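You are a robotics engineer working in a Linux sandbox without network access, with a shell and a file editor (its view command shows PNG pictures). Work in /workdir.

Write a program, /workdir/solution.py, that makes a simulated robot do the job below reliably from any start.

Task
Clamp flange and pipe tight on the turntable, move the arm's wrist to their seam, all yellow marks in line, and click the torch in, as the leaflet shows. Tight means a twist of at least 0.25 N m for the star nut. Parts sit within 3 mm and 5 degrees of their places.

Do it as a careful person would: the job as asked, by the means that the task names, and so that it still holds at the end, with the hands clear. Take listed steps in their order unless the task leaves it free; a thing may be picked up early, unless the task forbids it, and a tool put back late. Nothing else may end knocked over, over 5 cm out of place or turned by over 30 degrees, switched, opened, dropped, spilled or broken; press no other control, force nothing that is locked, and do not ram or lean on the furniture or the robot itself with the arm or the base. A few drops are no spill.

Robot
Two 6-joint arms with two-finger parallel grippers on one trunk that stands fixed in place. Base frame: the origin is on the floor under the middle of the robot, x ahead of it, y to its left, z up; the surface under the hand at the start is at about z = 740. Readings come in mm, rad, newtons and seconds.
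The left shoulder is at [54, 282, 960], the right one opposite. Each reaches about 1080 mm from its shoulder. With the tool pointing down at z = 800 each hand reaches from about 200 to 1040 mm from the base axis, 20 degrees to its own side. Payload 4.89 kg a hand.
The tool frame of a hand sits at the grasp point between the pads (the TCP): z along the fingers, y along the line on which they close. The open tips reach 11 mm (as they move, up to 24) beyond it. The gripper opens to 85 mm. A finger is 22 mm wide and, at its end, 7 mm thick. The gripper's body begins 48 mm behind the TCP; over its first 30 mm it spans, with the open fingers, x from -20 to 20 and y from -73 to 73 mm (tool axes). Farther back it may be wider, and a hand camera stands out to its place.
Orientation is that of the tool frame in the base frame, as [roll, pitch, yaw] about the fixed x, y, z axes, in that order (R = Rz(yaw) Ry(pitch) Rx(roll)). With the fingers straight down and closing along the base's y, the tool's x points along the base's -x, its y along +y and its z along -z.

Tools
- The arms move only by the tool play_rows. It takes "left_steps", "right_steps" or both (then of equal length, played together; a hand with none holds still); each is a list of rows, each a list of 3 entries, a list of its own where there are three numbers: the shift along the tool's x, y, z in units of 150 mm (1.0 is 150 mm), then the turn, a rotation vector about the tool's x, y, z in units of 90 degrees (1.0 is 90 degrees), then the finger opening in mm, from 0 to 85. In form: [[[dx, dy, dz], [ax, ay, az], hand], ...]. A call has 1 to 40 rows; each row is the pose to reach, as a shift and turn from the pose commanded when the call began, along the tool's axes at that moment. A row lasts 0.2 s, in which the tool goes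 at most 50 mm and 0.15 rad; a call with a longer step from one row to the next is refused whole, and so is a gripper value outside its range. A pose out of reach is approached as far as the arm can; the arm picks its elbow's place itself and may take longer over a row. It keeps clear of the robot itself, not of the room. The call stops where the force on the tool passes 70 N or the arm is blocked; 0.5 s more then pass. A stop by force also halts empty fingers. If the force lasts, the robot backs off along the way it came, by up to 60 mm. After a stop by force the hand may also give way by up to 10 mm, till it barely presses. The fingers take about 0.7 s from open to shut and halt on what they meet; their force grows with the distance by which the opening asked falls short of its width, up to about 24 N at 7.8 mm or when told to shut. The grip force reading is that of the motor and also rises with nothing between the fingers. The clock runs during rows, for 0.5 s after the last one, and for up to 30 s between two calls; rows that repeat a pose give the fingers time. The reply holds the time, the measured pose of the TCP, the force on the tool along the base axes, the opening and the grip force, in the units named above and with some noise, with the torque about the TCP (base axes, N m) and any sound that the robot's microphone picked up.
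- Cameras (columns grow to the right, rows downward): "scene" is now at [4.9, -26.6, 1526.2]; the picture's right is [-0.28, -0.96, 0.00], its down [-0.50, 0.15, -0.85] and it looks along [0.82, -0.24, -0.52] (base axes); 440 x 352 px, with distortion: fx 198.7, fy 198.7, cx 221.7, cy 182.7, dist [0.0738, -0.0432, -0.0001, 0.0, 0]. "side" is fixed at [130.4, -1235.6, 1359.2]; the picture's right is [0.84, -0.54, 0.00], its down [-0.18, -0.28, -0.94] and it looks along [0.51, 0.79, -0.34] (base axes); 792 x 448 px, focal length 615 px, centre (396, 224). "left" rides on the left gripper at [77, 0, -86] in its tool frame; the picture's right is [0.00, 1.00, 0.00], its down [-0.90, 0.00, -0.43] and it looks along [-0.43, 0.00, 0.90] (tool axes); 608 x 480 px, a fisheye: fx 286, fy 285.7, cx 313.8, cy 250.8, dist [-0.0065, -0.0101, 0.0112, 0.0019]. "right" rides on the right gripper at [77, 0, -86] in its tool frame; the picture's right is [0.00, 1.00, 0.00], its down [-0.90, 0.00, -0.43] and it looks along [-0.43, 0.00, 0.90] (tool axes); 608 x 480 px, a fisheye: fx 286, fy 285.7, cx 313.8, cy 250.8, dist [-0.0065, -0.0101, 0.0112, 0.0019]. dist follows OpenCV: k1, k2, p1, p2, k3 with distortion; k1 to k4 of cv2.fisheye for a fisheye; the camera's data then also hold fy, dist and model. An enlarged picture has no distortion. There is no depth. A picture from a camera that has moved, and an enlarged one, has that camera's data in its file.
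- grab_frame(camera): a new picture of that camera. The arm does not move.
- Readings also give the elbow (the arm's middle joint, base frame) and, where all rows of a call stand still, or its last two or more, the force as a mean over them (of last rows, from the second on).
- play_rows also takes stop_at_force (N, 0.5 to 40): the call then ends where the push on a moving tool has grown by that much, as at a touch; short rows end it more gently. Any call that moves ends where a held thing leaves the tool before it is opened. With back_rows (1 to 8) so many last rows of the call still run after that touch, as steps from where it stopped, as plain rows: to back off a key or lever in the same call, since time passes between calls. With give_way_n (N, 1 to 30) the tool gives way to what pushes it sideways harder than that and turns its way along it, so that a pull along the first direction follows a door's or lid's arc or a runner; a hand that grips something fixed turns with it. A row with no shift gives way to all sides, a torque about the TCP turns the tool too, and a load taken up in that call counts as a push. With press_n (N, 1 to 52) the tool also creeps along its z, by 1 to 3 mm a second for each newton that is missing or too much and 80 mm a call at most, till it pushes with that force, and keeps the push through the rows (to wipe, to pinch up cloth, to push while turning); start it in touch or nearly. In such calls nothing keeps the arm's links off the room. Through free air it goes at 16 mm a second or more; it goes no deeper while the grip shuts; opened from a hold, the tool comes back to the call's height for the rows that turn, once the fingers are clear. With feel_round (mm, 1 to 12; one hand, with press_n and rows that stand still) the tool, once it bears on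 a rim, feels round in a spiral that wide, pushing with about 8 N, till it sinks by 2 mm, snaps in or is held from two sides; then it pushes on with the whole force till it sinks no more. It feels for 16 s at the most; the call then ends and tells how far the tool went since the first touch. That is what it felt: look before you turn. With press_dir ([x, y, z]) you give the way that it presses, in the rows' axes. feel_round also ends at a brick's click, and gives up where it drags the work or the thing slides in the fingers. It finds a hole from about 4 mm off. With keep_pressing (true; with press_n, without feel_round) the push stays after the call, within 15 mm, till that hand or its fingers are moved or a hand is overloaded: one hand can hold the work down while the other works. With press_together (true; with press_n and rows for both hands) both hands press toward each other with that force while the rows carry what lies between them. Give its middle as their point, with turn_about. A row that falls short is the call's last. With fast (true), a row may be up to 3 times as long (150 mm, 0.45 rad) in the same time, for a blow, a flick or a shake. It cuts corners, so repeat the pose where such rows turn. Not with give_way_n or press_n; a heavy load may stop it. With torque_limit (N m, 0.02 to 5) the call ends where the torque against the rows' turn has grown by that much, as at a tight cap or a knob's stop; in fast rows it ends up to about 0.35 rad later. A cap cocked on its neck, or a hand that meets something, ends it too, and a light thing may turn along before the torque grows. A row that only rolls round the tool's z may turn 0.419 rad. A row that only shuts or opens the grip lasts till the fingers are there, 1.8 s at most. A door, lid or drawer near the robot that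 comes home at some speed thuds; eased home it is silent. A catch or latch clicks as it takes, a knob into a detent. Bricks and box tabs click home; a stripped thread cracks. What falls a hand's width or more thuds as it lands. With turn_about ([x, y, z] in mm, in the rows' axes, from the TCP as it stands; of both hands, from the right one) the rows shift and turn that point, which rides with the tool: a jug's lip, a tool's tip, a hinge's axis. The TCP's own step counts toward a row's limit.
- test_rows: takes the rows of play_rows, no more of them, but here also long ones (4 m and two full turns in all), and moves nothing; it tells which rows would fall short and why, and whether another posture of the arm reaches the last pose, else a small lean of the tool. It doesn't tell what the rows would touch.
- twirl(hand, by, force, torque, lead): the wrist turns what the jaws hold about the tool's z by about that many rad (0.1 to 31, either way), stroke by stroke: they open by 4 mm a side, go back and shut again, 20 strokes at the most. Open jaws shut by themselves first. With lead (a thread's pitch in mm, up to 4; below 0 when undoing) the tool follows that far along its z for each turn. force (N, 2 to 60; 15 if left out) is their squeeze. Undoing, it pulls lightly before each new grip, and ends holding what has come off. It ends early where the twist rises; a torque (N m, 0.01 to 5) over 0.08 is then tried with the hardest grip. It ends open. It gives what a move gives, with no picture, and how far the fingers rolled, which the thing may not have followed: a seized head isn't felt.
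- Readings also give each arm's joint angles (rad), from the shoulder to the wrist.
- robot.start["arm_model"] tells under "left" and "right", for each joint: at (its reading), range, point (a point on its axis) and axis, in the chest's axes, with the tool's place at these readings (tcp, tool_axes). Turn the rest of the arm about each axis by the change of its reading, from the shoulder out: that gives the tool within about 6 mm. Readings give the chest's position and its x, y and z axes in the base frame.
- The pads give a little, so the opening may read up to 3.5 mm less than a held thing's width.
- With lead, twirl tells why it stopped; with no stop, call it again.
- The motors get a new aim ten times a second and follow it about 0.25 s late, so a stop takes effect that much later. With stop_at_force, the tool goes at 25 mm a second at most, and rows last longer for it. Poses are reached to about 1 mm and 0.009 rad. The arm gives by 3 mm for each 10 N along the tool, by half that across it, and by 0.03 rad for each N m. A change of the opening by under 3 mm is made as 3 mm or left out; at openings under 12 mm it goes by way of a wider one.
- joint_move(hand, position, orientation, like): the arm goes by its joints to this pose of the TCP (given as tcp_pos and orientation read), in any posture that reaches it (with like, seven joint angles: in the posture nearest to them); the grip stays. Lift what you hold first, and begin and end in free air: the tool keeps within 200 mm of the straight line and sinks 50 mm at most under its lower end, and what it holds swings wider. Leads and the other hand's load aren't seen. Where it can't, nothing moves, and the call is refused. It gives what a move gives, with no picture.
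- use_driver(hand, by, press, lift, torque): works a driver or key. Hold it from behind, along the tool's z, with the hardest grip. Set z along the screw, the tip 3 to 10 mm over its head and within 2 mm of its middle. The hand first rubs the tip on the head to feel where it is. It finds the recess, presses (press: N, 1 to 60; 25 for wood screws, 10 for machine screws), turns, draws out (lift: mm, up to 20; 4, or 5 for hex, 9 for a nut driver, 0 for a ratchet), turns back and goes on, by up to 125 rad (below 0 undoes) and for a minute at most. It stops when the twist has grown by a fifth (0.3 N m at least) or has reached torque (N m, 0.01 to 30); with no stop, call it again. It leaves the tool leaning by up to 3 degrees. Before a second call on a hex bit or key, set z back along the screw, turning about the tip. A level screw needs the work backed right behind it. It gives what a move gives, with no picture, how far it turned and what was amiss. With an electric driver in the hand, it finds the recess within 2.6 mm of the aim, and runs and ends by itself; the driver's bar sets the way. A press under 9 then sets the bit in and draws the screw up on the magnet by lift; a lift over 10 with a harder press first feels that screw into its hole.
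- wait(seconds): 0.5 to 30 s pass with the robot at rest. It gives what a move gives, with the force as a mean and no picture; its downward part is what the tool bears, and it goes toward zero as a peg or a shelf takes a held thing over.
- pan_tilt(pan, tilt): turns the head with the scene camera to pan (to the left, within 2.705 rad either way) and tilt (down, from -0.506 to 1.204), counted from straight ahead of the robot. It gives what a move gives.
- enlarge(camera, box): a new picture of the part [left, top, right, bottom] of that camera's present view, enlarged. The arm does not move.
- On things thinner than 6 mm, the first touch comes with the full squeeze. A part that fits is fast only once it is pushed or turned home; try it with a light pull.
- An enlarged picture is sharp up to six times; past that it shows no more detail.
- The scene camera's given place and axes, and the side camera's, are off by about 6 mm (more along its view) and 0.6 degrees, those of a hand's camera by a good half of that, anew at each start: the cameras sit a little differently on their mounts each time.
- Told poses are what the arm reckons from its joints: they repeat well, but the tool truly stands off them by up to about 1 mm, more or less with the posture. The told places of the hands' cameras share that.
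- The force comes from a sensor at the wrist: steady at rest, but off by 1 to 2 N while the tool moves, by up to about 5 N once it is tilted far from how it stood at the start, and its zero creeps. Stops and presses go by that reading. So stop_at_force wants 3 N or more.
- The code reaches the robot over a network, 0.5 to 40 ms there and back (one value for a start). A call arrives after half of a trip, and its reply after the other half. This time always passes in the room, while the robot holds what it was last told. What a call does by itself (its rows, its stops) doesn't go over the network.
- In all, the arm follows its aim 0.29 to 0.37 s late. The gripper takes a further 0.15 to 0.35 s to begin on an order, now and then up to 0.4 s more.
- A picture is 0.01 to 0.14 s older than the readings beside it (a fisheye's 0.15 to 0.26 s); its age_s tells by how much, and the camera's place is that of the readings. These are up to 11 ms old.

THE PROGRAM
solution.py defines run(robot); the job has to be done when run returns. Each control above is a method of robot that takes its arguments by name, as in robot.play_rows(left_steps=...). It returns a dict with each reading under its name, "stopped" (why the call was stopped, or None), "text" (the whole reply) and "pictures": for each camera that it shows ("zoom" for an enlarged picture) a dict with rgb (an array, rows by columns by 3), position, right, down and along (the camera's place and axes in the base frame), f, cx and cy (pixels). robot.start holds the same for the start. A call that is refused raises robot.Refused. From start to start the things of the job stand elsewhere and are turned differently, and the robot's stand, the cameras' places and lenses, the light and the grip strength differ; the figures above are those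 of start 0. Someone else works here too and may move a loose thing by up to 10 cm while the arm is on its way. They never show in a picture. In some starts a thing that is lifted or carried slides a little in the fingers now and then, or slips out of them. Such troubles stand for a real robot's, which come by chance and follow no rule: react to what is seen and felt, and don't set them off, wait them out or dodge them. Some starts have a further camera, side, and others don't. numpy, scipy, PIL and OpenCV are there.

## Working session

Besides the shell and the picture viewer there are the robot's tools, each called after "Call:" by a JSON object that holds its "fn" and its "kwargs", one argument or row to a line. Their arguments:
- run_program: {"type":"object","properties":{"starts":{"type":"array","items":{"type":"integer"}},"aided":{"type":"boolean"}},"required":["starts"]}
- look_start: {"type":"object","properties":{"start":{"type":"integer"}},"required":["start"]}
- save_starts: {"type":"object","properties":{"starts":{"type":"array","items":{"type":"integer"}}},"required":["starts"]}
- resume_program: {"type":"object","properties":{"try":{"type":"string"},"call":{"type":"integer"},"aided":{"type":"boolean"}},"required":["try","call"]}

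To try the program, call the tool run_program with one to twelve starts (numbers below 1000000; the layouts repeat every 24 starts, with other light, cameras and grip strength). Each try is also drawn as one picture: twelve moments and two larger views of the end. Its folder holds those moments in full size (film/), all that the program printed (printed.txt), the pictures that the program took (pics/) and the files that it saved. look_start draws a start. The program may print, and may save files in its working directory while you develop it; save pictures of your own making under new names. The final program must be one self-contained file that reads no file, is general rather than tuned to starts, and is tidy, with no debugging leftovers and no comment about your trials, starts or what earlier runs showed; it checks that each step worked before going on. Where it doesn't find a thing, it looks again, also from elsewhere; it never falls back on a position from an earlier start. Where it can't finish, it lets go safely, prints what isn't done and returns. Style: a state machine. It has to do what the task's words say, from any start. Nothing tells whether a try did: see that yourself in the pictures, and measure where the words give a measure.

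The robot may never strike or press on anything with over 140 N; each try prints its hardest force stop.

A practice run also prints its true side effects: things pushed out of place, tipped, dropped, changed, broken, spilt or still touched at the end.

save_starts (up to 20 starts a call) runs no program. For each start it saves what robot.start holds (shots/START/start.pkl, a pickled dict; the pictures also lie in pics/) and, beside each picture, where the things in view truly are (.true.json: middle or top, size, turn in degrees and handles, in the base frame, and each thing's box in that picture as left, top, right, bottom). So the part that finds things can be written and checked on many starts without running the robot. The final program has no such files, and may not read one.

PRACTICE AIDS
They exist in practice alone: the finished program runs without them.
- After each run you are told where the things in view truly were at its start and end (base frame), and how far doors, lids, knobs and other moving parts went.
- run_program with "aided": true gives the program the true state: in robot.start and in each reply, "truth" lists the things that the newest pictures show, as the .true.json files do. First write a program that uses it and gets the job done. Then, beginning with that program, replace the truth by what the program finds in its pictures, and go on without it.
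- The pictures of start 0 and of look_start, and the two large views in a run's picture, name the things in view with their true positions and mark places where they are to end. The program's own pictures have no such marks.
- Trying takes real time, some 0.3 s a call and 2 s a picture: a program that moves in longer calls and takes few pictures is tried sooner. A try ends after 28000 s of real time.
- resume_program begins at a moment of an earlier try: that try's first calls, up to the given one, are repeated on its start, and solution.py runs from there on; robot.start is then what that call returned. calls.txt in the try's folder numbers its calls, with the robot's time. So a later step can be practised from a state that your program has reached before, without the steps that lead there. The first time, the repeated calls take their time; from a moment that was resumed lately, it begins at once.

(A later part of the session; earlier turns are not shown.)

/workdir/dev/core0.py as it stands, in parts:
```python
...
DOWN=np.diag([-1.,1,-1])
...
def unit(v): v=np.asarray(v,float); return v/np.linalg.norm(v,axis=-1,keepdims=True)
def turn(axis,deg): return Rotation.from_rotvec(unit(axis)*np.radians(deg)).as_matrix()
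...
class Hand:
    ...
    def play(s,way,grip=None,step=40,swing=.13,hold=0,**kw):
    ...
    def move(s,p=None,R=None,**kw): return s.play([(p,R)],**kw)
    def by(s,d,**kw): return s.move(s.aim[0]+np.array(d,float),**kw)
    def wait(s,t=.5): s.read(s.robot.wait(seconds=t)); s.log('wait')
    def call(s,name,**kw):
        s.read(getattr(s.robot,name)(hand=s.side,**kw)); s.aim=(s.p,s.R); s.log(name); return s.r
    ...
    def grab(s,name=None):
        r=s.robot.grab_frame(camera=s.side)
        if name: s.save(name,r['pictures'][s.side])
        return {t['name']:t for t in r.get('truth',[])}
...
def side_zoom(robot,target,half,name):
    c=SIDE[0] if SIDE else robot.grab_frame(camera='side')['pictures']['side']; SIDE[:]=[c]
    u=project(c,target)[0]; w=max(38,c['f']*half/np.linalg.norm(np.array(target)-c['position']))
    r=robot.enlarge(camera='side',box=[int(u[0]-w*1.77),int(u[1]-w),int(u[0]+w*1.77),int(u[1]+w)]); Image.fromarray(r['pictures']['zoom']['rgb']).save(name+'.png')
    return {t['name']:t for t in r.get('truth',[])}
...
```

View /workdir/start0/pics/000_scene.png

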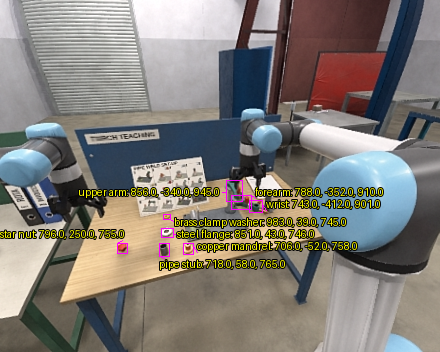

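View /workdir/start0/pics/000_right.png

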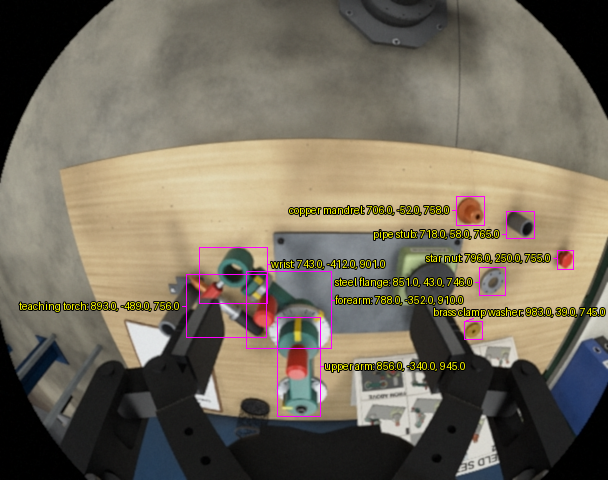

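```bash
cd /workdir && cat dev/fit0.py dev/ortho.py dev/lib0.py dev/m.py lst.py; ls runs/*/ | head -150; python lst.py | head -30
```

```text
exec(open('/workdir/dev/ortho.py').read())
from scipy.optimize import least_squares
from scipy.ndimage import map_coordinates
np.set_printoptions(precision=2,suppress=True,linewidth=200)
def unit(v): v=np.asarray(v,float); return v/np.linalg.norm(v,axis=-1,keepdims=True)
def circle(c,a,r,n=60):
    a=unit(a); u=unit(np.cross(a,[.3,.5,.81])); v=np.cross(a,u); t=np.arange(n)[:,None]*2*np.pi/n
    return np.array(c)+r*(np.cos(t)*u+np.sin(t)*v), -np.sin(t)*u+np.cos(t)*v
def flanks(c,a,r,h0,h1,eye,n=12):
    a=unit(a); d=np.array(c)-eye; d-=a*(d@a); D=np.linalg.norm(d); d/=D; s=min(r/D,1)
    h=np.linspace(h0,h1,n)[:,None]
    X=np.vstack([c+h*a+r*(-s*d+k*np.sqrt(1-s*s)*np.cross(a,d)) for k in(-1,1)])
    return X,np.tile(a,(2*n,1))
def line(p,q,n=30):
    p,q=np.array(p,float),np.array(q,float); t=np.linspace(0,1,n)[:,None]
    return p+t*(q-p),np.tile(unit(q-p),(n,1))
def hidden(X,eye,solids):
    out=np.zeros(len(X),bool); D=eye-X
    for c,a,r,h0,h1 in solids:
        a=unit(a); o=X-c; oh=o@a; dh=D@a+1e-9; op=o-oh[:,None]*a; dp=D-dh[:,None]*a
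        A=(dp**2).sum(1)+1e-12; Bq=(op*dp).sum(1); Cq=(op**2).sum(1)-(r-.25)**2; s=Bq*Bq-A*Cq
        sq=np.sqrt(np.maximum(s,0)); t0,t1=(-Bq-sq)/A,(-Bq+sq)/A
        u0,u1=(h0+.25-oh)/dh,(h1-.25-oh)/dh
        lo=np.maximum(np.maximum(t0,np.minimum(u0,u1)),0); hi=np.minimum(np.minimum(t1,np.maximum(u0,u1)),1)
        out|=(s>0)&(lo<hi)
    return out
def snap(p,X,T,w,sig=1.0):
    if 'sm' not in p: p['sm']=cv2.GaussianBlur(p['rgb'].astype(np.float32),(0,0),sig)
    u=project(p,X); t=unit(project(p,X+.05*T)-u); n=np.c_[-t[:,1],t[:,0]]
    s=np.arange(-w-1,w+1.01,.5)
    g=0
    for k in(-2,0,2):
        q=(u[:,None]+s[None,:,None]*n[:,None]+k*t[:,None]).astype(np.float32)
        g=g+cv2.remap(p['sm'],q[...,0],q[...,1],cv2.INTER_CUBIC)/3
    g=np.linalg.norm(g[:,2:]-g[:,:-2],axis=2); s=s[1:-1]
    peak=(g[:,1:-1]>=g[:,:-2])&(g[:,1:-1]>g[:,2:])
    sc=np.where(peak,np.minimum(g[:,1:-1],25)*np.exp(-.5*(s[1:-1]/(.6*w))**2),0)
    k=sc.argmax(1)+1; i=np.arange(len(X)); a,b,c=g[i,k-1],g[i,k],g[i,k+1]
    off=s[k]+.25*(a-c)/np.minimum(a-2*b+c,-1e-6)
    H,W=p['rgb'].shape[:2]
    ok=(sc.max(1)>0)&(b>3)&(u[:,0]>w+2)&(u[:,0]<W-w-3)&(u[:,1]>w+2)&(u[:,1]<H-w-3)&((X-p['position'])@p['along']>10)
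    return u+off[:,None]*n,n,ok,np.minimum(b/12,1)
def fit(views,model,P,free,ws=(14,8,5,3),camf=None,prior=None,verbose=True):
    """model(P,eye,i)->(list of (X,T), solids)"""
    P=dict(P)
    def cam(P,i): return camf(views[i],P,i) if camf else views[i]
    def pts(P,i):
        c=cam(P,i); L,S=model(P,c['position'],i)
        return c,np.vstack([l[0] for l in L]),np.vstack([l[1] for l in L]),S
    for v in views: v['sm']=cv2.GaussianBlur(v['rgb'].astype(np.float32),(0,0),1.0)
    for w in ws:
        obs=[]
        for i in range(len(views)):
            c,X,T,S=pts(P,i); q,n,ok,wt=snap(c,X,T,w); ok&=~hidden(X,c['position'],S); obs.append((q[ok],n[ok],ok,wt[ok]))
        def res(x,split=False):
            Q=dict(P); Q.update(zip(free,x)); out=[]
            for i,(q,n,ok,wt) in enumerate(obs):
                c,X,T,S=pts(Q,i); out.append(((project(c,X[ok])-q)*n).sum(1)*wt if ok.any() else np.zeros(0))
            if split: return out
            if prior: out.append(np.array([(Q[k]-m)/s*.3 for k,(m,s) in prior.items()]))
            return np.concatenate(out)
        s=least_squares(res,[P[k] for k in free],loss='cauchy',f_scale=max(w/6,.4),max_nfev=12,diff_step=None,x_scale='jac')
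        P.update(zip(free,s.x))
    if verbose:
        print({k:round(float(P[k]),2) for k in free}); print([(len(e),round(float(np.median(abs(e))),2) if len(e) else 0) for e in res(s.x,True)])
    ims=[]
    for i,(q,n,ok,wt) in enumerate(obs):
        c,X,T,S=pts(P,i); im=views[i]['rgb'].copy(); vis=~hidden(X,c['position'],S)&((X-c['position'])@c['along']>10)
        for u,o in zip(project(c,X[vis]),ok[vis]):
            if abs(u).max()<2000: cv2.circle(im,(int(u[0]*8),int(u[1]*8)),8,(0,255,0) if o else (255,0,255),-1,cv2.LINE_AA,3)
        ims.append(im)
    return P,ims
Z=np.array([0,0,1.])
def grid(ims,name,nc=3,s=1):
    ims=[cv2.resize(i,None,fx=s,fy=s,interpolation=cv2.INTER_AREA) for i in ims]
    w=max(i.shape[1] for i in ims);h=max(i.shape[0] for i in ims)
    M=np.zeros((h*((len(ims)+nc-1)//nc),w*nc,3),np.uint8)
    for k,i in enumerate(ims): M[(k//nc)*h:(k//nc)*h+i.shape[0],(k%nc)*w:(k%nc)*w+i.shape[1]]=i
    Image.fromarray(M).save(name)
CM=np.array([[0,1,0],[-.9026,0,-.4305],[-.4305,0,.9026]])
def load(f,x=(-1.77,-.41,.45,.12,.048,-.03)):
    p=pickle.load(open(f,'rb')); p['position']=p['tool'][0]+axes(p)@CM@[76.7,0,-86]; return corr(p,x)
import pickle,numpy as np,cv2,sys
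exec(open('/workdir/dev/lib0.py').read())
def axes(p): return np.array([p['right'],p['down'],p['along']]).T
def corr(p,x):
    q=dict(p); A=axes(p); q['position']=p['position']+A@np.array(x[:3]); A=A@Rot.from_rotvec(np.radians(x[3:6])).as_matrix()
    q['right'],q['down'],q['along']=A.T; return q
X0=[-1.418,-0.558,-0.051,-0.031,0.058,-0.058]
def load(f,x=X0): return corr(pickle.load(open(f,'rb')),x)
def ortho(p,o,u,v,ur,vr,sc=5,grid=10):
    o,u,v=map(lambda a:np.array(a,float),(o,u,v))
    us=np.arange(ur[0],ur[1],1/sc); vs=np.arange(vr[1],vr[0],-1/sc)
    U,V=np.meshgrid(us,vs); X=o+U[...,None]*u+V[...,None]*v
    uv=project(p,X.reshape(-1,3)).reshape(*U.shape,2).astype(np.float32)
    im=cv2.remap(p['rgb'],uv[...,0],uv[...,1],cv2.INTER_CUBIC)
    ov=im.copy()
    for a in np.arange(np.ceil(ur[0]/grid)*grid,ur[1],grid):
        x=int(round((a-ur[0])*sc)); cv2.line(ov,(x,0),(x,im.shape[0]),(255,0,255),1)
    for a in np.arange(np.ceil(vr[0]/grid)*grid,vr[1],grid):
        y=int(round((vr[1]-a)*sc)); cv2.line(ov,(0,y),(im.shape[1],y),(255,0,255),1)
    im=cv2.addWeighted(im,.65,ov,.35,0)
    for a in np.arange(np.ceil(ur[0]/grid)*grid,ur[1],grid):
        cv2.putText(im,'%d'%a,(int(round((a-ur[0])*sc))+1,10),0,.33,(0,255,255),1)
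    for a in np.arange(np.ceil(vr[0]/grid)*grid,vr[1],grid):
        cv2.putText(im,'%d'%a,(0,int(round((vr[1]-a)*sc))-2),0,.33,(0,255,255),1)
    return im
def side(p,xy,ur,vr,sc=5):
    o=np.array([xy[0],xy[1],740.]); d=o-p['position']; d[2]=0; d/=np.linalg.norm(d)
    return ortho(p,o,np.cross(d,[0,0,1]),[0,0,1],ur,vr,sc)
def row(ims,name):
    h=max(i.shape[0] for i in ims)
    Image.fromarray(np.hstack([np.pad(i,((0,h-i.shape[0]),(0,6),(0,0))) for i in ims])).save(name)
import numpy as np, time, pickle
from PIL import Image
from scipy.spatial.transform import Rotation as Rot, Slerp
def R_of(rpy): return Rot.from_euler('xyz', rpy).as_matrix()
def Rz(a): return Rot.from_euler('z', a, degrees=True).as_matrix()
def Ry(a): return Rot.from_euler('y', a, degrees=True).as_matrix()
def Rx(a): return Rot.from_euler('x', a, degrees=True).as_matrix()
DOWN=np.diag([-1.,1,-1])
class B:
    def __init__(s, robot):
        s.r=robot; s.last=dict(robot.start); s.open={h:min(85.,robot.start[h+'_opening']) for h in('left','right')}
        s.n=0
    def upd(s,r):
        for k,v in r.items():
            s.last[k]=v
        return r
    def pose(s,h): return np.array(s.last[h+'_tcp_pos'],float), R_of(s.last[h+'_orientation'])
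    def rows(s,h,p,R,opening=None,step=40,astep=.13,hold=0):
        p0,R0=s.pose(h)
        if p is None: p=p0
        if R is None: R=R0
        if opening is not None: s.open[h]=opening
        d=R0.T@(np.array(p,float)-p0); rv=Rot.from_matrix(R0.T@R).as_rotvec()
        n=max(1,int(np.ceil(max(np.linalg.norm(d)/step,np.linalg.norm(rv)/astep))))
        rows=[[list(d*k/n/150),list(rv*k/n/(np.pi/2)),s.open[h]] for k in range(1,n+1)]
        return rows+[rows[-1]]*hold
    def move(s,h,p=None,R=None,opening=None,step=40,astep=.13,hold=0,**kw):
        while True:
            rows=s.rows(h,p,R,opening,step,astep,hold)
            t=time.time()
            r=s.upd(s.r.play_rows(**{h+'_steps':rows[:40]},**kw))
            if len(rows)<=40+hold or r['stopped']: break
        print('move',h,None if p is None else np.round(p,1),'->',r[h+'_tcp_pos'],r[h+'_orientation'],'F',r[h+'_wrist_force'],'T',r[h+'_wrist_torque'],'op',r[h+'_opening'],r[h+'_grip_force'],r['stopped'],'t',r['time_s'])
        return r
    def save(s,name,p):
        Image.fromarray(p['rgb']).save(name+'.png')
        pickle.dump({k:(np.array(v) if k=='rgb' else v) for k,v in p.items()},open(name+'.pkl','wb'))
    def zoom(s,cam,box,name):
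        p=s.r.enlarge(camera=cam,box=[int(b) for b in box])['pictures']['zoom']; s.save(name,p); return p
    def grab(s,cam,name):
        r=s.r.grab_frame(camera=cam); p=r['pictures'][cam]; s.save(name,p); return p
    def campose(s,cam_pos,target,roll=0):
        """tool pose such that hand camera at cam_pos looks at target, picture's down as near as possible to up/forward"""
        a=np.array(target,float)-cam_pos; a/=np.linalg.norm(a)
        r=np.cross([0,0,1.],a); 
        r=r/np.linalg.norm(r) if np.linalg.norm(r)>1e-3 else np.array([0,1.,0])
        r=Rot.from_rotvec(a*np.radians(roll)).apply(r)
        d=np.cross(a,r)
        C=np.array([[0,1,0],[-.9026,0,-.4305],[-.4305,0,.9026]]).T
        R=np.array([r,d,a]).T@C.T
        return np.array(cam_pos)-R@np.array([77,0,-86.]),R
def project(p,X):
    X=np.atleast_2d(np.array(X,float))-p['position']
    x,y,z=X@p['right'],X@p['down'],X@p['along']
    if p.get('model')=='fisheye':
        r=np.hypot(x,y)+1e-9; th=np.arctan2(r,z); k=p['dist']
        td=th*(1+k[0]*th**2+k[1]*th**4+k[2]*th**6+k[3]*th**8)
        return np.c_[p['cx']+p['f']*td*x/r,p['cy']+p['fy']*td*y/r]
    x,y=x/z,y/z
    if p.get('model')=='radial':
        k1,k2,p1,p2,k3=p['dist']; r2=x*x+y*y; g=1+k1*r2+k2*r2**2+k3*r2**3
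        x,y=x*g+2*p1*x*y+p2*(r2+2*x*x),y*g+p1*(r2+2*y*y)+2*p2*x*y
    return np.c_[p['cx']+p['f']*x,p['cy']+p.get('fy',p['f'])*y]
def zoom_at(b,h,target,half,name):
    p,R=b.pose(h)
    c=dict(b.r.start['pictures'][h]) if not hasattr(b,'cam0') else None
    if c is not None: b.cam0=c
    c=dict(b.cam0)
    C=np.array([[0,1,0],[-.9026,0,-.4305],[-.4305,0,.9026]])
    c.update(position=p+R@[77,0,-86.],right=R@C[0],down=R@C[1],along=R@C[2])
    u=project(c,target)[0]; d=np.linalg.norm(np.array(target)-c['position'])
    w=max(51,286*half/d)
    u=np.clip(u,[w,w],[608-w,480-w])
    z=b.r.enlarge(camera=h,box=[int(u[0]-w),int(u[1]-w),int(u[0]+w),int(u[1]+w)])['pictures']['zoom']
    z=dict(z); z['tool']=(p,R); b.save(name,z); return z
def view(b,h,cam,target,name,zooms=(),roll=0):
    p,R=b.campose(np.array(cam,float),target,roll)
    r=b.move(h,p,R,hold=2)
    pic=dict(b.r.grab_frame(camera=h)['pictures'][h]); pic['tool']=b.pose(h); b.save(name,pic)
    for i,(t,half) in enumerate(zooms): zoom_at(b,h,t,half,f'{name}_{i}')
import sys
from PIL import Image,ImageDraw
out=sys.argv[1]; nc=int(sys.argv[2]); opt=sys.argv[3]; fs=sys.argv[4:]
ims=[Image.open(f).convert('RGB') for f in fs]
if 'r' in opt: ims=[i.rotate(180) for i in ims]
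import re
m=re.search(r's([\d.]+)',opt)
if m: ims=[i.resize((int(i.width*float(m[1])),int(i.height*float(m[1]))),Image.LANCZOS) for i in ims]
if 'n' in opt:
    for i,f in zip(ims,fs): ImageDraw.Draw(i).text((4,4),'/'.join(f.split('/')[-2:]),fill=(255,255,0))
w=max(i.width for i in ims);h=max(i.height for i in ims)
M=Image.new('RGB',(w*nc,h*((len(ims)+nc-1)//nc)))
for k,i in enumerate(ims): M.paste(i,((k%nc)*w,(k//nc)*h))
M.save(out)
import json,glob,pickle,os
for s in range(24):
    if not os.path.exists(f'shots/{s}'): continue
    th={}
    for f in glob.glob(f'shots/{s}/pics/*.true.json'):
        for t in json.load(open(f))['things']: th[t['name']]=t
    st=pickle.load(open(f'shots/{s}/start.pkl','rb'))
    print(s, list(st['pictures'].keys()), st['left_tcp_pos'], st['right_tcp_pos'], st['head pan, tilt'], st['chest position'])
    for n in sorted(th):
        t=th[n]
        print('    ',n,t['centre'],{k:v for k,v in t.items() if k in('yaw','tilt','now','pivot','axis','handles', 'foot_top_z')})
runs/002_start0/:
calls.txt
film
film.png
leaf_scene.png
leaf_side.png
parts_side.png
pics
printed.txt
rig_right.png
rig_side.png
solution.py
torch_side.png

runs/003_start0/:
calls.txt
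film
film.png
l0.pkl
l0.png
pics
printed.txt
solution.py
z00.pkl
z00.png
z01.pkl
z01.png
z02.pkl
z02.png
z10.pkl
z10.png
z11.pkl
z11.png
z12.pkl
z12.png
z20.pkl
z20.png
z21.pkl
z21.png
z22.pkl
z22.png
z30.pkl
z30.png
z31.pkl
z31.png
z32.pkl
z32.png

runs/004_start0/:
calls.txt
film
film.png
pics
printed.txt
solution.py
z01.pkl
z01.png
z02.pkl
z02.png
z03.pkl
z03.png
z04.pkl
z04.png
z05.pkl
z05.png
z06.pkl
z06.png
z07.pkl
z07.png
z08.pkl
z08.png
z09.pkl
z09.png
z10.pkl
z10.png
z11.pkl
z11.png
z12.pkl
z12.png

runs/005_start0/:
a0.pkl
a0.png
a0_0.pkl
a0_0.png
a1.pkl
a1.png
a1_0.pkl
a1_0.png
a2.pkl
a2.png
a2_0.pkl
a2_0.png
a3.pkl
a3.png
a3_0.pkl
a3_0.png
b0.pkl
b0.png
b0_0.pkl
b0_0.png
b0_1.pkl
b0_1.png
b0_2.pkl
b0_2.png
b1.pkl
b1.png
b1_0.pkl
b1_0.png
b1_1.pkl
b1_1.png
b2.pkl
b2.png
b2_0.pkl
b2_0.png
c0.pkl
c0.png
c0_0.pkl
c0_0.png
c0_1.pkl
c0_1.png
c0_2.pkl
c0_2.png
c1.pkl
c1.png
c1_0.pkl
c1_0.png
c1_1.pkl
c1_1.png
c1_2.pkl
c1_2.png
c2.pkl
c2.png
c2_0.pkl
c2_0.png
c2_1.pkl
c2_1.png
c2_2.pkl
c2_2.png
calls.txt
d0.pkl
d0.png
d0_0.pkl
d0_0.png
d0_1.pkl
d0_1.png
d0_2.pkl
d0_2.png
d1.pkl
d1.png
0 ['scene', 'right', 'left', 'side'] [633.4, 262.3, 1090.8] [655.0, -321.7, 1091.0] [-0.284, 0.55] [-0.1, -0.1, 959.9]
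     brass clamp washer [983.0, 39.0, 745.0] {'yaw': -174.0, 'tilt': 0, 'foot_top_z': [740.0, 750.0]}
     copper mandrel [706.0, -52.0, 758.0] {'yaw': -99.0, 'tilt': 0, 'foot_top_z': [740.0, 776.0]}
     forearm [788.0, -352.0, 910.0] {'handles': [[766.0, -375.0, 934.0]], 'axis': [0.0, 0.0, 1.0], 'pivot': [800.0, -340.0, 901.0], 'now': 45.0}
     pipe stub [718.0, 58.0, 765.0] {'yaw': -52.0, 'tilt': 0, 'foot_top_z': [740.0, 790.0]}
     star nut [796.0, 250.0, 755.0] {'yaw': -110.0, 'tilt': 0, 'foot_top_z': [740.0, 770.0]}
     steel flange [851.0, 43.0, 746.0] {'yaw': 94.0, 'tilt': 0, 'foot_top_z': [740.0, 752.0]}
     teaching torch [893.0, -489.0, 756.0] {'yaw': -45.0, 'tilt': 90, 'foot_top_z': [734.0, 779.0]}
     upper arm [856.0, -340.0, 945.0] {'handles': [[800.0, -340.0, 976.0]], 'axis': [0.0, 0.0, 1.0], 'pivot': [920.0, -340.0, 940.0], 'now': 90.0}
     wrist [743.0, -412.0, 901.0] {'handles': [[767.0, -448.0, 901.0]], 'axis': [0.71, 0.71, 0.0], 'pivot': [730.0, -411.0, 901.0], 'now': 0.0}
1 ['scene', 'right', 'left', 'side'] [514.5, 222.2, 1142.4] [500.2, -252.8, 1135.2] [-0.136, 0.726] [-0.2, -0.0, 960.1]
     brass clamp washer [722.0, 191.0, 745.0] {'yaw': 83.0, 'tilt': 0, 'foot_top_z': [740.0, 750.0]}
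     copper mandrel [844.0, 55.0, 758.0] {'yaw': 43.0, 'tilt': 0, 'foot_top_z': [740.0, 776.0]}
     forearm [788.0, -352.0, 910.0] {'handles': [[766.0, -375.0, 934.0]], 'axis': [0.0, 0.0, 1.0], 'pivot': [800.0, -340.0, 901.0], 'now': 45.0}
     pipe stub [939.0, 47.0, 765.0] {'yaw': 107.0, 'tilt': 0, 'foot_top_z': [740.0, 790.0]}
     star nut [872.0, 166.0, 755.0] {'yaw': -170.0, 'tilt': 0, 'foot_top_z': [740.0, 770.0]}
     steel flange [728.0, 75.0, 746.0] {'yaw': 124.0, 'tilt': 0, 'foot_top_z': [740.0, 752.0]}
     teaching torch [908.0, -583.0, 756.0] {'yaw': -143.0, 'tilt': 90, 'foot_top_z': [740.0, 772.0]}
     upper arm [856.0, -340.0, 945.0] {'handles': [[800.0, -340.0, 976.0]], 'axis': [0.0, 0.0, 1.0], 'pivot': [920.0, -340.0, 940.0], 'now': 90.0}
     wrist [743.0, -412.0, 901.0] {'handles': [[767.0, -448.0, 901.0]], 'axis': [0.71, 0.71, 0.0], 'pivot': [730.0, -411.0, 901.0], 'now': 0.0}
2 ['scene', 'right', 'left', 'side'] [505.8, 241.4, 1166.4] [524.5, -197.4, 1156.4] [-0.201, 0.728] [-0.1, 0.0, 959.9]
     brass clamp washer [696.0, -28.0, 745.0] {'yaw': -7.0, 'tilt': 0, 'foot_top_z': [740.0, 750.0]}
     copper mandrel [736.0, 141.0, 758.0] {'yaw': 162.0, 'tilt': 0, 'foot_top_z': [740.0, 776.0]}
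     forearm [788.0, -352.0, 910.0] {'handles': [[766.0, -375.0, 934.0]], 'axis': [0.0, 0.0, 1.0], 'pivot': [800.0, -340.0, 901.0], 'now': 45.0}
     pipe stub [907.0, 12.0, 765.0] {'yaw': 82.0, 'tilt': 0, 'foot_top_z': [740.0, 790.0]}
     star nut [750.0, 52.0, 755.0] {'yaw': 103.0, 'tilt': 0, 'foot_top_z': [740.0, 770.0]}
     steel flange [679.0, -191.0, 746.0] {'yaw': 37.0, 'tilt': 0, 'foot_top_z': [740.0, 752.0]}
     teaching torch [822.0, -486.0, 756.0] {'yaw': -158.0, 'tilt': 90, 'foot_top_z': [740.0, 772.0]}
     upper arm [856.0, -340.0, 945.0] {'handles': [[800.0, -340.0, 976.0]], 'axis': [0.0, 0.0, 1.0], 'pivot': [920.0, -340.0, 940.0], 'now': 90.0}
     wrist [743.0, -412.0, 901.0] {'handles': [[767.0, -448.0, 901.0]], 'axis': [0.71, 0.71, 0.0], 'pivot': [730.0, -411.0, 901.0], 'now': 0.0}Traceback (most recent call last):
  File "/workdir/lst.py", line 11, in <module>
    print('    ',n,t['centre'],{k:v for k,v in t.items() if k in('yaw','tilt','now','pivot','axis','handles', 'foot_top_z')})
    ~~~~~^^^^^^^^^^^^^^^^^^^^^^^^^^^^^^^^^^^^^^^^^^^^^^^^^^^^^^^^^^^^^^^^^^^^^^^^^^^^^^^^^^^^^^^^^^^^^^^^^^^^^^^^^^^^^^^^^^^^
BrokenPipeError: [Errno 32] Broken pipe
```

```bash
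cd /workdir && python dev/m.py my/a.png 2 n runs/002_start0/leaf_side.png runs/002_start0/rig_side.png runs/002_start0/torch_side.png runs/002_start0/leaf_scene.png; ls runs/003_start0 runs/004_start0 runs/005_start0 | tr '\n' ' '
```

```text
runs/003_start0: calls.txt film film.png l0.pkl l0.png pics printed.txt solution.py z00.pkl z00.png z01.pkl z01.png z02.pkl z02.png z10.pkl z10.png z11.pkl z11.png z12.pkl z12.png z20.pkl z20.png z21.pkl z21.png z22.pkl z22.png z30.pkl z30.png z31.pkl z31.png z32.pkl z32.png  runs/004_start0: calls.txt film film.png pics printed.txt solution.py z01.pkl z01.png z02.pkl z02.png z03.pkl z03.png z04.pkl z04.png z05.pkl z05.png z06.pkl z06.png z07.pkl z07.png z08.pkl z08.png z09.pkl z09.png z10.pkl z10.png z11.pkl z11.png z12.pkl z12.png  runs/005_start0: a0.pkl a0.png a0_0.pkl a0_0.png a1.pkl a1.png a1_0.pkl a1_0.png a2.pkl a2.png a2_0.pkl a2_0.png a3.pkl a3.png a3_0.pkl a3_0.png b0.pkl b0.png b0_0.pkl b0_0.png b0_1.pkl b0_1.png b0_2.pkl b0_2.png b1.pkl b1.png b1_0.pkl b1_0.png b1_1.pkl b1_1.png b2.pkl b2.png b2_0.pkl b2_0.png c0.pkl c0.png c0_0.pkl c0_0.png c0_1.pkl c0_1.png c0_2.pkl c0_2.png c1.pkl c1.png c1_0.pkl c1_0.png c1_1.pkl c1_1.png c1_2.pkl c1_2.png c2.pkl c2.png c2_0.pkl c2_0.png c2_1.pkl c2_1.png c2_2.pkl c2_2.png calls.txt d0.pkl d0.png d0_0.pkl d0_0.png d0_1.pkl d0_1.png d0_2.pkl d0_2.png d1.pkl d1.png d1_0.pkl d1_0.png d1_1.pkl d1_1.png d1_2.pkl d1_2.png d1_3.pkl d1_3.png film film.png pics printed.txt solution.py 
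```

View /workdir/my/a.png

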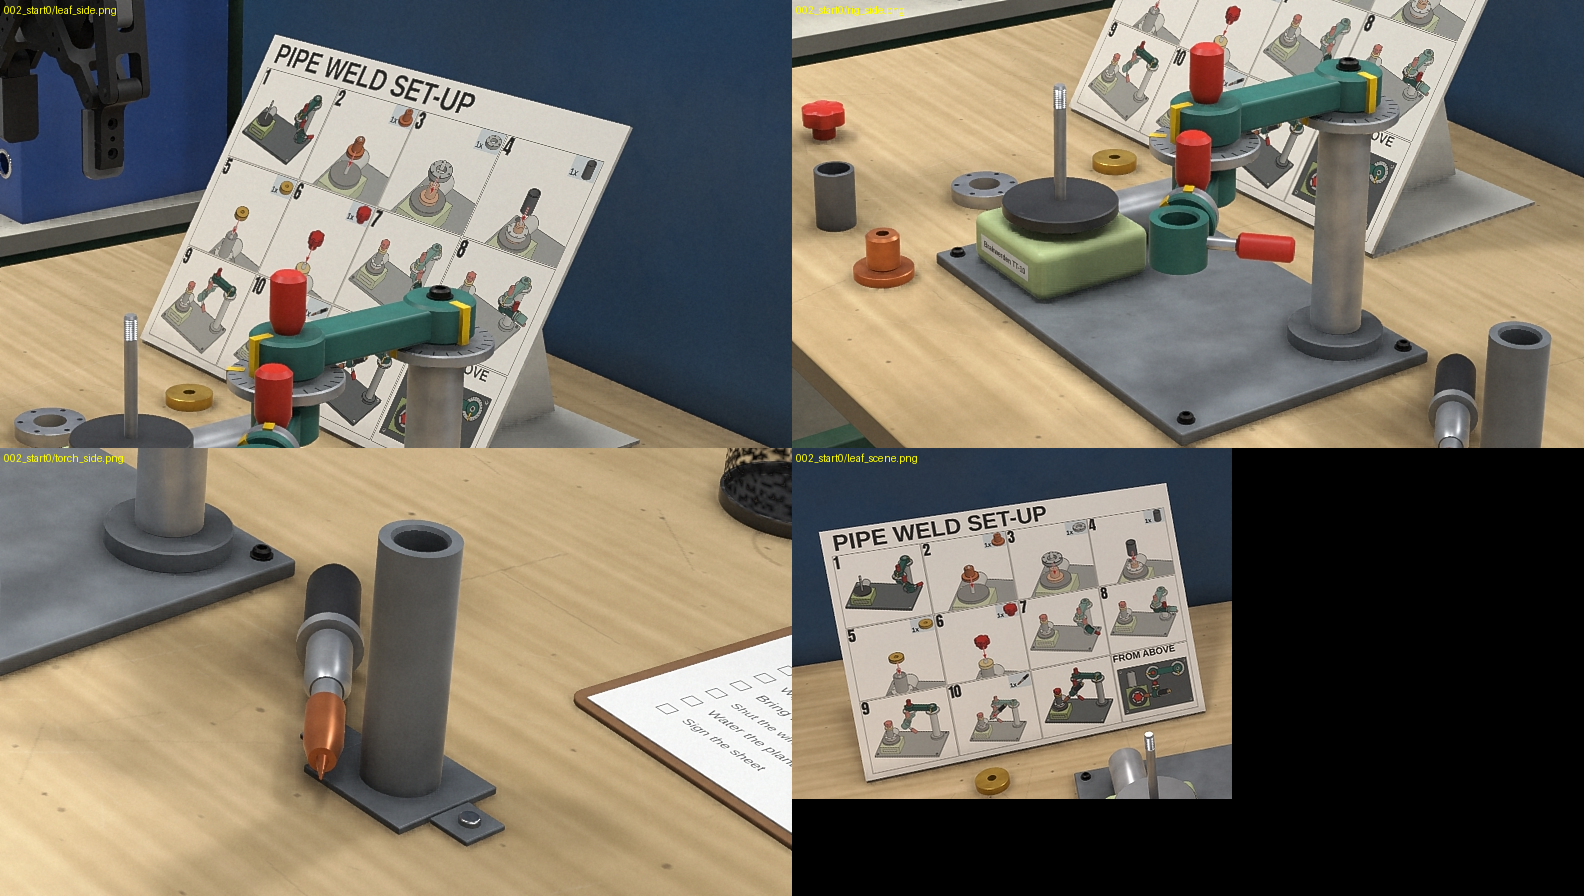

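```bash
cd /workdir && tail -5 runs/008_start0/calls.txt; cat > dev/e4.py <<'EOF'
STUD=np.array([820,-130,740.]); S=np.array([920,-340,740.])
def arc(h,centre,axis,deg,n,**kw):
    p,R=h.aim
    return h.play([(centre+turn(axis,deg*k/n)@(p-centre),turn(axis,deg*k/n)@R) for k in range(1,n+1)],**kw)
def show(h,name=None):
    t=h.grab(name); print({k:v.get('now') for k,v in t.items() if 'now' in v}); return t
def run(robot):
    L,R=Hand(robot,'left'),Hand(robot,'right')
    r=R.call('twirl',by=25,force=20,torque=.4,lead=1.5); print(r['text'])
    print(side_zoom(robot,STUD+Z*150,60,'s0').get('star nut'))
    R.grip=60
    R.move(STUD+Z*300,DOWN)
    k=np.array([767,-448,901.]); Rw=turn(Z,-45)@DOWN
    R.move(k+Z*130,Rw,grip=40); show(R,'w0')
    side_zoom(robot,R.p+Z*80,130,'g0')
    R.move(k+Z*12,Rw,step=15,stop_at_force=10); R.move(grip=0); R.wait()
    piv=np.array([800-70.71,-340-70.71,901]); ax=unit([1,1,0])
    for i in range(9):
        arc(R,piv,ax,5,2,hold=2); show(R)
    side_zoom(robot,piv,90,'s1')
    R.move(grip=40); show(R); R.move(R.aim[0]-R.R[:,2]*50); R.move([767,-420,1040],DOWN)
    E=S+[-120,0,0]; k=E+turn(Z,45)@[-48.5,0,0]
    Rw=turn(Z,45)@DOWN
    R.move(k+Z*300,Rw,grip=45); show(R,'w1')
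    R.move(k+Z*214,Rw,step=15,stop_at_force=10); side_zoom(robot,R.p+Z*30,100,'g1'); R.move(grip=0); R.wait()
    for i in range(9):
        arc(R,E,Z,5,2,hold=2); show(R)
    R.move(grip=45); show(R); R.by(Z*80)
    Rw=turn(Z,45)@DOWN
    R.move(E+Z*300,Rw); R.move(E+Z*252,Rw,step=15,stop_at_force=10); R.move(grip=0); R.wait()
    for i in range(12):
        arc(R,S,Z,-7.5,2,hold=2); show(R)
    R.move(grip=45); show(R); R.by(Z*80); show(R,'w2')
    side_zoom(robot,S+[-60,120,150],130,'s2')
EOF
cat dev/core0.py dev/e4.py > solution.py
```

```text
99 129.1 s play_rows
100 129.2 s enlarge
101 130.8 s play_rows
102 130.8 s grab_frame
103 130.8 s enlarge
```

Call:
{"fn": "resume_program", "kwargs": {
  "try": "008_start0",
  "call": 101,
  "aided": true
}}

```text
start 0: the program ran to its end; ended at 283 s after 93 calls; force stops 1, the hardest at 73 N; side effects: none; picture: runs/009_start0/film.png
truly, at the start (base frame, mm): copper mandrel middle [706.0, -52.0, 758.0], turned -99.0 degrees; steel flange middle [851.0, 43.0, 746.0], turned 94.0 degrees; pipe stub middle [718.0, 58.0, 765.0], turned -52.0 degrees; brass clamp washer middle [983.0, 39.0, 745.0], turned -174.0 degrees; star nut middle [796.0, 250.0, 755.0], turned -110.0 degrees; teaching torch middle [893.0, -489.0, 756.0], turned -45.0 degrees; forearm middle [788.0, -352.0, 910.0], turned to 45.0 degrees (shut 15.0, open 120.0); wrist middle [743.0, -412.0, 901.0], turned to 0.0 degrees (shut 0.0, open 60.0); upper arm middle [856.0, -340.0, 945.0], turned to 90.0 degrees (shut -15.0, open 105.0)
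truly, at the end (base frame, mm): copper mandrel middle [820.0, -130.0, 825.0], turned -99.0 degrees; steel flange middle [790.0, 40.0, 746.0], turned -134.0 degrees; pipe stub middle [820.0, -130.0, 840.0], turned -54.0 degrees; brass clamp washer middle [820.0, -130.0, 870.0], turned 174.0 degrees; star nut middle [820.0, -130.0, 907.0], turned -69.0 degrees; teaching torch middle [893.0, -489.0, 756.0], turned -45.0 degrees; upper arm middle [920.0, -276.0, 945.0], turned to -0.0 degrees (shut -15.0, open 105.0); forearm middle [903.0, -221.0, 910.0], turned to 90.0 degrees (shut 15.0, open 120.0); wrist middle [828.0, -228.0, 893.0], turned to 45.0 degrees (shut 0.0, open 60.0); leaflet middle [1132.0, -21.0, 873.0], turned -87.0 degrees
truly, parts that move: forearm turns from 15 (shut) to 120 (open) degrees: 45 at the start, 44.3 to 90.2 on the way, 90 at the end; wrist turns from 0 (shut) to 60 (open) degrees: 0 at the start, 0 to 45.3 on the way, 45 at the end; upper arm turns from -15 (shut) to 105 (open) degrees: 90 at the start, -0 to 90.7 on the way, -0 at the end
 stops so far: 1, the hardest at 73 N
{'upper arm': 67.8, 'forearm': 87.5, 'wrist': 45.0}
 269.3 r move [ 816.  -279.8  991. ] [-0.1 -0.2 14.9] F [-1.8 -1.3  0.1] T [-0.08, 0.07, -0.19] op 22.0 23.7 heard: click, click stops so far: 1, the hardest at 73 N
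{'upper arm': 59.8, 'forearm': 90.2, 'wrist': 45.0}
 270.7 r move [ 824.7 -267.3  990.9] [-0.2  0.2  7.4] F [-2.9 -1.2  0.2] T [-0.14, 0.08, -0.25] op 22.0 23.7 stops so far: 1, the hardest at 73 N
{'upper arm': 52.6, 'forearm': 90.1, 'wrist': 45.0}
 272.1 r move [ 835.1 -255.1  991.2] [-0.1 -0.3  0. ] F [-0.8  0.5 -0.4] T [-0.37, -0.03, -0.1] op 22.0 23.8 heard: click stops so far: 1, the hardest at 73 N
{'upper arm': 45.0, 'forearm': 90.1, 'wrist': 45.0}
 273.5 r move [ 846.3 -245.3  991.1] [-0.1  0.1 -7.7] F [-3.1 -0.9 -0.2] T [0.03, -0.04, -0.24] op 22.0 23.6 stops so far: 1, the hardest at 73 N
{'upper arm': 37.8, 'forearm': 90.0, 'wrist': 45.0}
 274.9 r move [ 859.8 -236.1  991. ] [ -0.2   0.  -15.1] F [-1.1  0.   0. ] T [-0.08, 0.0, -0.23] op 22.0 23.9 heard: click stops so far: 1, the hardest at 73 N
{'upper arm': 30.0, 'forearm': 90.0, 'wrist': 45.0}
 276.4 r move [ 873.8 -229.2  991.1] [ -0.2  -0.  -22.7] F [-3.  -0.3 -0.1] T [-0.34, 0.06, -0.16] op 22.0 23.9 stops so far: 1, the hardest at 73 N
{'upper arm': 22.6, 'forearm': 90.0, 'wrist': 45.0}
 277.8 r move [ 888.5 -224.3  991.1] [ -0.1  -0.2 -30.2] F [-1.4 -0.5 -0.1] T [-0.25, 0.12, -0.18] op 22.0 23.4 heard: click stops so far: 1, the hardest at 73 N
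{'upper arm': 15.0, 'forearm': 90.0, 'wrist': 45.0}
 279.2 r move [ 904.3 -221.   990.9] [ -0.2  -0.4 -37.6] F [-3.1 -0.3  0.1] T [-0.25, 0.09, -0.21] op 22.0 24.1 stops so far: 1, the hardest at 73 N
{'upper arm': 7.4, 'forearm': 90.0, 'wrist': 45.0}
 280.6 r move [ 919.4 -219.9  991. ] [ -0.   -0.6 -44.6] F [0.8 1.2 0.4] T [-0.11, 0.07, 0.15] op 22.0 24.0 heard: click stops so far: 1, the hardest at 73 N
{'upper arm': -0.0, 'forearm': 90.0, 'wrist': 45.0}
 282.2 r move [ 919.4 -219.9  991. ] [ -0.   -0.6 -45.1] F [ 0.2  0.8 -0.1] T [-0.08, -0.01, -0.03] op 44.8 0.1 stops so far: 1, the hardest at 73 N
{'upper arm': -0.0, 'forearm': 90.0, 'wrist': 45.0}
 283.0 r move [ 919.4 -220.   991. ] [ -0.   -0.6 -45.1] F [ 0.   0.7 -0.4] T [-0.12, 0.01, -0.02] op 44.8 0.1 right hand out of reach, approached as far as the arm can: row 1 (row 1: joint 3 at its end (1 is at the shoulder); short by 40.0 mm and 0.0 rad) stops so far: 1, the hardest at 73 N
{'upper arm': -0.0, 'forearm': 90.0, 'wrist': 45.0}
```

```bash
cd /workdir && cut -c1-330 runs/009_start0/printed.txt | head -90; python dev/m.py my/a.png 2 n runs/009_start0/{s0,s1,g0,g1,s2}.png
```

```text
 197.7 r twirl [ 820.3 -129.8  919.9] [   0.7    1.1 -139.3] F [-0.   0.6 -0.5] T [-0.1, -0.02, 0.01] op 57.6 0.0 stops so far: 1, the hardest at 73 N fingers rolled: 18.151 strokes: 7
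time_s: 197.7
left_tcp_pos: [500.0, 419.3, 1000.3]
left_orientation: [-3.142, -0.002, -3.138]
left_wrist_force: [0.2, -1.0, 1.0]
left_mean force: [0.14, -1.03, 0.7]
left_wrist_torque: [0.16, 0.03, -0.02]
left_opening: 53.2
left_grip_force: 0.0
left_joint angles: [-0.307, -0.11, 0.0, 2.046, 1.936, 1.571, -0.304]
left_elbow: [17.9, 399.1, 1382.0]
right_tcp_pos: [820.3, -129.8, 919.9]
right_orientation: [-3.131, -0.014, 0.71]
right_wrist_force: [-0.3, 0.6, -0.4]
right_mean force: [-0.03, 0.59, -0.53]
right_wrist_torque: [-0.1, -0.02, 0.01]
right_opening: 57.6
right_grip_force: 0.0
right_joint angles: [0.194, 0.841, 0.0, 0.941, 1.789, 1.555, 2.625]
right_elbow: [369.0, -352.0, 1243.2]
chest position: [-0.1, -0.1, 959.9]
chest axes: [[1.0, 0.0, 0.0], [0.0, 1.0, 0.0], [0.0, 0.0, 1.0]]
head pan, tilt: [-0.284, 0.55]
stops so far: 1, the hardest at 73 N
fingers rolled: 18.151
strokes: 7
{'name': 'star nut', 'centre': [820.0, -130.0, 907.0], 'size': [40.0, 40.0, 30.0], 'yaw': -69.0, 'tilt': 0, 'foot_top_z': [892.0, 922.0]}
 202.3 r move [ 819.5 -129.7 1039.6] [-0.1  0.3 -0.3] F [-0.4  0.8 -0.7] T [-0.15, -0.03, -0.04] op 60.4 0.0 stops so far: 1, the hardest at 73 N
 204.7 r move [ 765.5 -447.4 1031.7] [  0.    0.1 -45.4] F [ 0.   1.  -0.2] T [-0.18, 0.01, -0.04] op 40.4 0.0 stops so far: 1, the hardest at 73 N
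{'wrist': 0.0, 'forearm': 45.0, 'upper arm': 90.0}
 210.4 r move [ 765.9 -447.9  914.3] [ -0.2   0.1 -45.3] F [-0.1  1.   0.2] T [-0.17, -0.02, -0.02] op 40.4 0.0 stops so far: 1, the hardest at 73 N
 211.8 r move [ 766.  -447.6  914.1] [ -0.2   0.1 -45.2] F [0.5 1.5 0.2] T [-0.08, 0.08, -0.07] op 15.6 23.3 stops so far: 1, the hardest at 73 N
 212.8 r wait [ 766.  -447.5  914.1] [ -0.1   0.  -45.2] F [1.4 2.6 0.4] T [-0.13, -0.12, 0.09] op 15.6 23.9 stops so far: 1, the hardest at 73 N
 214.2 r move [ 766.7 -448.   910.1] [  1.9   4.8 -45. ] F [2.  2.3 2.1] T [-0.03, -0.01, 0.04] op 15.6 23.5 stops so far: 1, the hardest at 73 N
{'wrist': 3.9, 'forearm': 44.7, 'upper arm': 90.1}
 215.7 r move [ 767.2 -448.8  905.9] [  3.7   9.5 -45. ] F [1.9 3.2 3.2] T [0.0, 0.13, 0.05] op 15.6 23.7 stops so far: 1, the hardest at 73 N
{'wrist': 8.8, 'forearm': 44.6, 'upper arm': 90.2}
 217.1 r move [ 766.6 -448.   900.9] [  5.7  14.4 -44.9] F [2.8 2.1 2.6] T [0.07, 0.15, -0.03] op 15.6 23.5 stops so far: 1, the hardest at 73 N
{'wrist': 13.9, 'forearm': 44.6, 'upper arm': 89.9}
 218.5 r move [ 766.5 -448.   896.7] [  7.7  19.  -44.8] F [3.1 2.1 5. ] T [-0.14, 0.18, -0.01] op 15.6 23.7 heard: click stops so far: 1, the hardest at 73 N
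{'wrist': 18.4, 'forearm': 44.6, 'upper arm': 90.0}
 219.9 r move [ 766.1 -447.6  892.1] [  9.7  23.8 -44.6] F [3.5 2.4 3.9] T [-0.11, 0.18, 0.02] op 15.6 24.1 stops so far: 1, the hardest at 73 N
{'wrist': 23.4, 'forearm': 44.5, 'upper arm': 90.0}
 221.3 r move [ 765.3 -446.8  887.4] [ 11.7  28.8 -44.2] F [4.7 2.5 3.8] T [0.07, 0.2, -0.01] op 15.6 24.2 stops so far: 1, the hardest at 73 N
{'wrist': 28.6, 'forearm': 44.4, 'upper arm': 90.0}
 222.8 r move [ 764.5 -445.7  883.6] [ 13.5  33.2 -43.9] F [4.9 2.4 4.1] T [-0.06, 0.01, 0.05] op 15.6 24.0 heard: click stops so far: 1, the hardest at 73 N
{'wrist': 32.9, 'forearm': 44.4, 'upper arm': 89.9}
 224.2 r move [ 763.1 -444.7  879.2] [ 15.6  38.1 -43.5] F [5.1 2.7 4.4] T [-0.05, 0.2, 0.1] op 15.6 24.1 stops so far: 1, the hardest at 73 N
{'wrist': 37.9, 'forearm': 44.3, 'upper arm': 90.0}
 225.6 r move [ 761.7 -443.2  874.8] [ 17.6  42.9 -42.9] F [5.6 3.1 4.7] T [0.05, 0.2, 0.09] op 15.6 23.5 stops so far: 1, the hardest at 73 N
{'wrist': 43.0, 'forearm': 44.3, 'upper arm': 90.0}
 227.4 r move [ 761.7 -443.1  874.5] [ 17.7  43.2 -42.8] F [1.8 1.5 1.3] T [-0.22, 0.03, 0.19] op 40.0 0.0 heard: click stops so far: 1, the hardest at 73 N
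{'wrist': 45.3, 'forearm': 44.8, 'upper arm': 90.0}
 228.6 r move [ 786.3 -468.6  909.3] [ 17.2  42.5 -43. ] F [1.1 1.  0.8] T [-0.17, 0.04, 0.1] op 40.0 0.0 stops so far: 1, the hardest at 73 N
 231.0 r move [ 766.2 -420.1 1039.1] [ 0.2  0.1 -0. ] F [ 0.   0.7 -0.6] T [-0.12, -0.02, -0.04] op 40.0 0.0 stops so far: 1, the hardest at 73 N
 233.0 r move [ 764.7 -374.2 1039.2] [ 0.   0.2 45.1] F [ 0.1  0.2 -0.2] T [-0.05, 0.03, -0.01] op 45.2 0.0 stops so far: 1, the hardest at 73 N
{'forearm': 44.8, 'upper arm': 90.0, 'wrist': 45.3}
 237.2 r move [ 764.4 -373.8  953.4] [ 0.   0.1 45. ] F [ 0.1  0.8 -0.2] T [-0.13, 0.02, -0.02] op 45.2 0.2 stops so far: 1, the hardest at 73 N
 239.4 r move [ 764.8 -373.9  953.6] [-0.1  0.1 45.2] F [1.3 0.3 0.2] T [0.06, 0.08, -0.01] op 22.0 24.3 stops so far: 1, the hardest at 73 N
 240.4 r wait [ 764.8 -373.9  953.6] [-0.1  0.1 45.2] F [ 2.2 -0.2  0.6] T [0.03, 0.09, -0.01] op 22.0 23.2 stops so far: 1, the hardest at 73 N
 241.8 r move [ 766.3 -376.4  953.8] [ 0.4  0.3 49.9] F [-4.7  1.3  2.6] T [-0.15, -0.08, -0.12] op 22.0 23.6 stops so far: 1, the hardest at 73 N
{'forearm': 45.5, 'wrist': 45.1, 'upper arm': 90.5}
 243.2 r move [ 769.2 -379.4  953.6] [ 0.3  0.5 55.1] F [-7.   1.2  1.4] T [-0.02, 0.28, 0.07] op 22.0 23.6 stops so far: 1, the hardest at 73 N
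{'forearm': 49.4, 'wrist': 45.0, 'upper arm': 90.7}
 244.7 r move [ 772.6 -381.1  953.4] [ 0.3  0.3 60.3] F [-6.   1.5  1.6] T [-0.26, -0.18, 0.07] op 22.0 23.6 stops so far: 1, the hardest at 73 N
{'forearm': 54.9, 'wrist': 45.0, 'upper arm': 90.5}
 246.1 r move [ 776.4 -383.1  953.5] [ 0.2  0.3 65.1] F [-6.1  1.8  0.8] T [-0.13, 0.16, 0.08] op 22.0 23.6 heard: click stops so far: 1, the hardest at 73 N
{'forearm': 60.2, 'wrist': 45.0, 'upper arm': 90.3}
 247.5 r move [ 780.6 -385.6  953.4] [ 0.3  0.1 70.6] F [-7.1  1.1  1.5] T [-0.27, -0.09, 0.14] op 22.0 24.1 stops so far: 1, the hardest at 73 N
{'forearm': 65.5, 'wrist': 45.0, 'upper arm': 90.4}
 248.9 r move [ 785.  -387.   953.5] [ 0.5  0.4 75.6] F [-6.4  1.4  1.1] T [-0.1, 0.1, 0.21] op 22.0 23.4 stops so far: 1, the hardest at 73 N
{'forearm': 70.8, 'wrist': 45.0, 'upper arm': 90.3}
 250.3 r move [ 788.5 -388.   953.5] [ 0.2  0.4 80. ] F [-7.1 -0.1  1.2] T [-0.11, 0.18, -0.03] op 22.0 23.5 heard: click stops so far: 1, the hardest at 73 N
{'forearm': 75.7, 'wrist': 45.0, 'upper arm': 90.2}
 251.8 r move [ 792.9 -388.8  953.5] [ 0.1  0.4 85.2] F [-5.5  0.6  1.4] T [-0.14, 0.26, 0.09] op 22.0 23.6 stops so far: 1, the hardest at 73 N
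{'forearm': 80.8, 'wrist': 45.0, 'upper arm': 90.2}
 253.2 r move [ 797.8 -389.1  953.4] [ 0.3  0.2 90.6] F [-6.  -0.7  1.9] T [-0.21, 0.16, 0.19] op 22.0 23.4 stops so far: 1, the hardest at 73 N
{'forearm': 86.7, 'wrist': 45.0, 'upper arm': 90.0}
 255.2 r move [ 797.9 -389.   953.3] [ 0.3  0.2 90.6] F [-0.4  1.  -0.3] T [-0.16, -0.06, -0.04] op 45.6 0.1 stops so far: 1, the hardest at 73 N
{'forearm': 86.8, 'wrist': 45.0, 'upper arm': 90.0}
 256.3 r move [ 799.6 -389.4 1033.1] [ 0.3  0.1 90.1] F [ 0.4  0.8 -1.1] T [-0.13, 0.06, -0.01] op 45.6 0.1 stops so far: 1, the hardest at 73 N
 258.3 r move [ 800.2 -340.3 1039.1] [-0.  -0.  45.2] F [-0.1  0.3 -0.5] T [-0.07, -0.02, -0.01] op 45.6 0.0 stops so far: 1, the hardest at 73 N
 260.8 r move [ 799.6 -340.2  991. ] [ 0.1  0.  45.3] F [ 0.   1.  -0.3] T [-0.16, 0.0, -0.01] op 45.6 0.0 stops so far: 1, the hardest at 73 N
 262.6 r move [ 799.8 -340.2  991. ] [ 0.1  0.  45.3] F [0.6 0.9 0. ] T [-0.22, 0.01, 0.07] op 22.0 23.9 stops so far: 1, the hardest at 73 N
 263.6 r wait [ 799.8 -340.2  991. ] [ 0.1  0.  45.3] F [1.  0.8 0.1] T [-0.2, 0.03, 0.06] op 22.0 23.9 stops so far: 1, the hardest at 73 N
 265.0 r move [ 800.7 -324.9  991. ] [-0.1  0.1 37.4] F [-0.2 -1.6  0.5] T [-0.16, -0.03, -0.18] op 22.0 24.2 stops so far: 1, the hardest at 73 N
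{'upper arm': 82.7, 'forearm': 87.2, 'wrist': 45.0}
 266.4 r move [ 803.7 -308.7  990.9] [-0.2 -0.2 30. ] F [-0.5 -1.4 -0.5] T [-0.29, -0.12, -0.11] op 22.0 24.0 heard: click stops so far: 1, the hardest at 73 N
{'upper arm': 74.8, 'forearm': 87.3, 'wrist': 45.0}
 267.9 r move [ 808.8 -294.7  990.9] [-0.2  0.1 22.4] F [-2.7 -1.   0.2] T [-0.23, 0.04, -0.23] op 22.0 23.9 stops so far: 1, the hardest at 73 N
```

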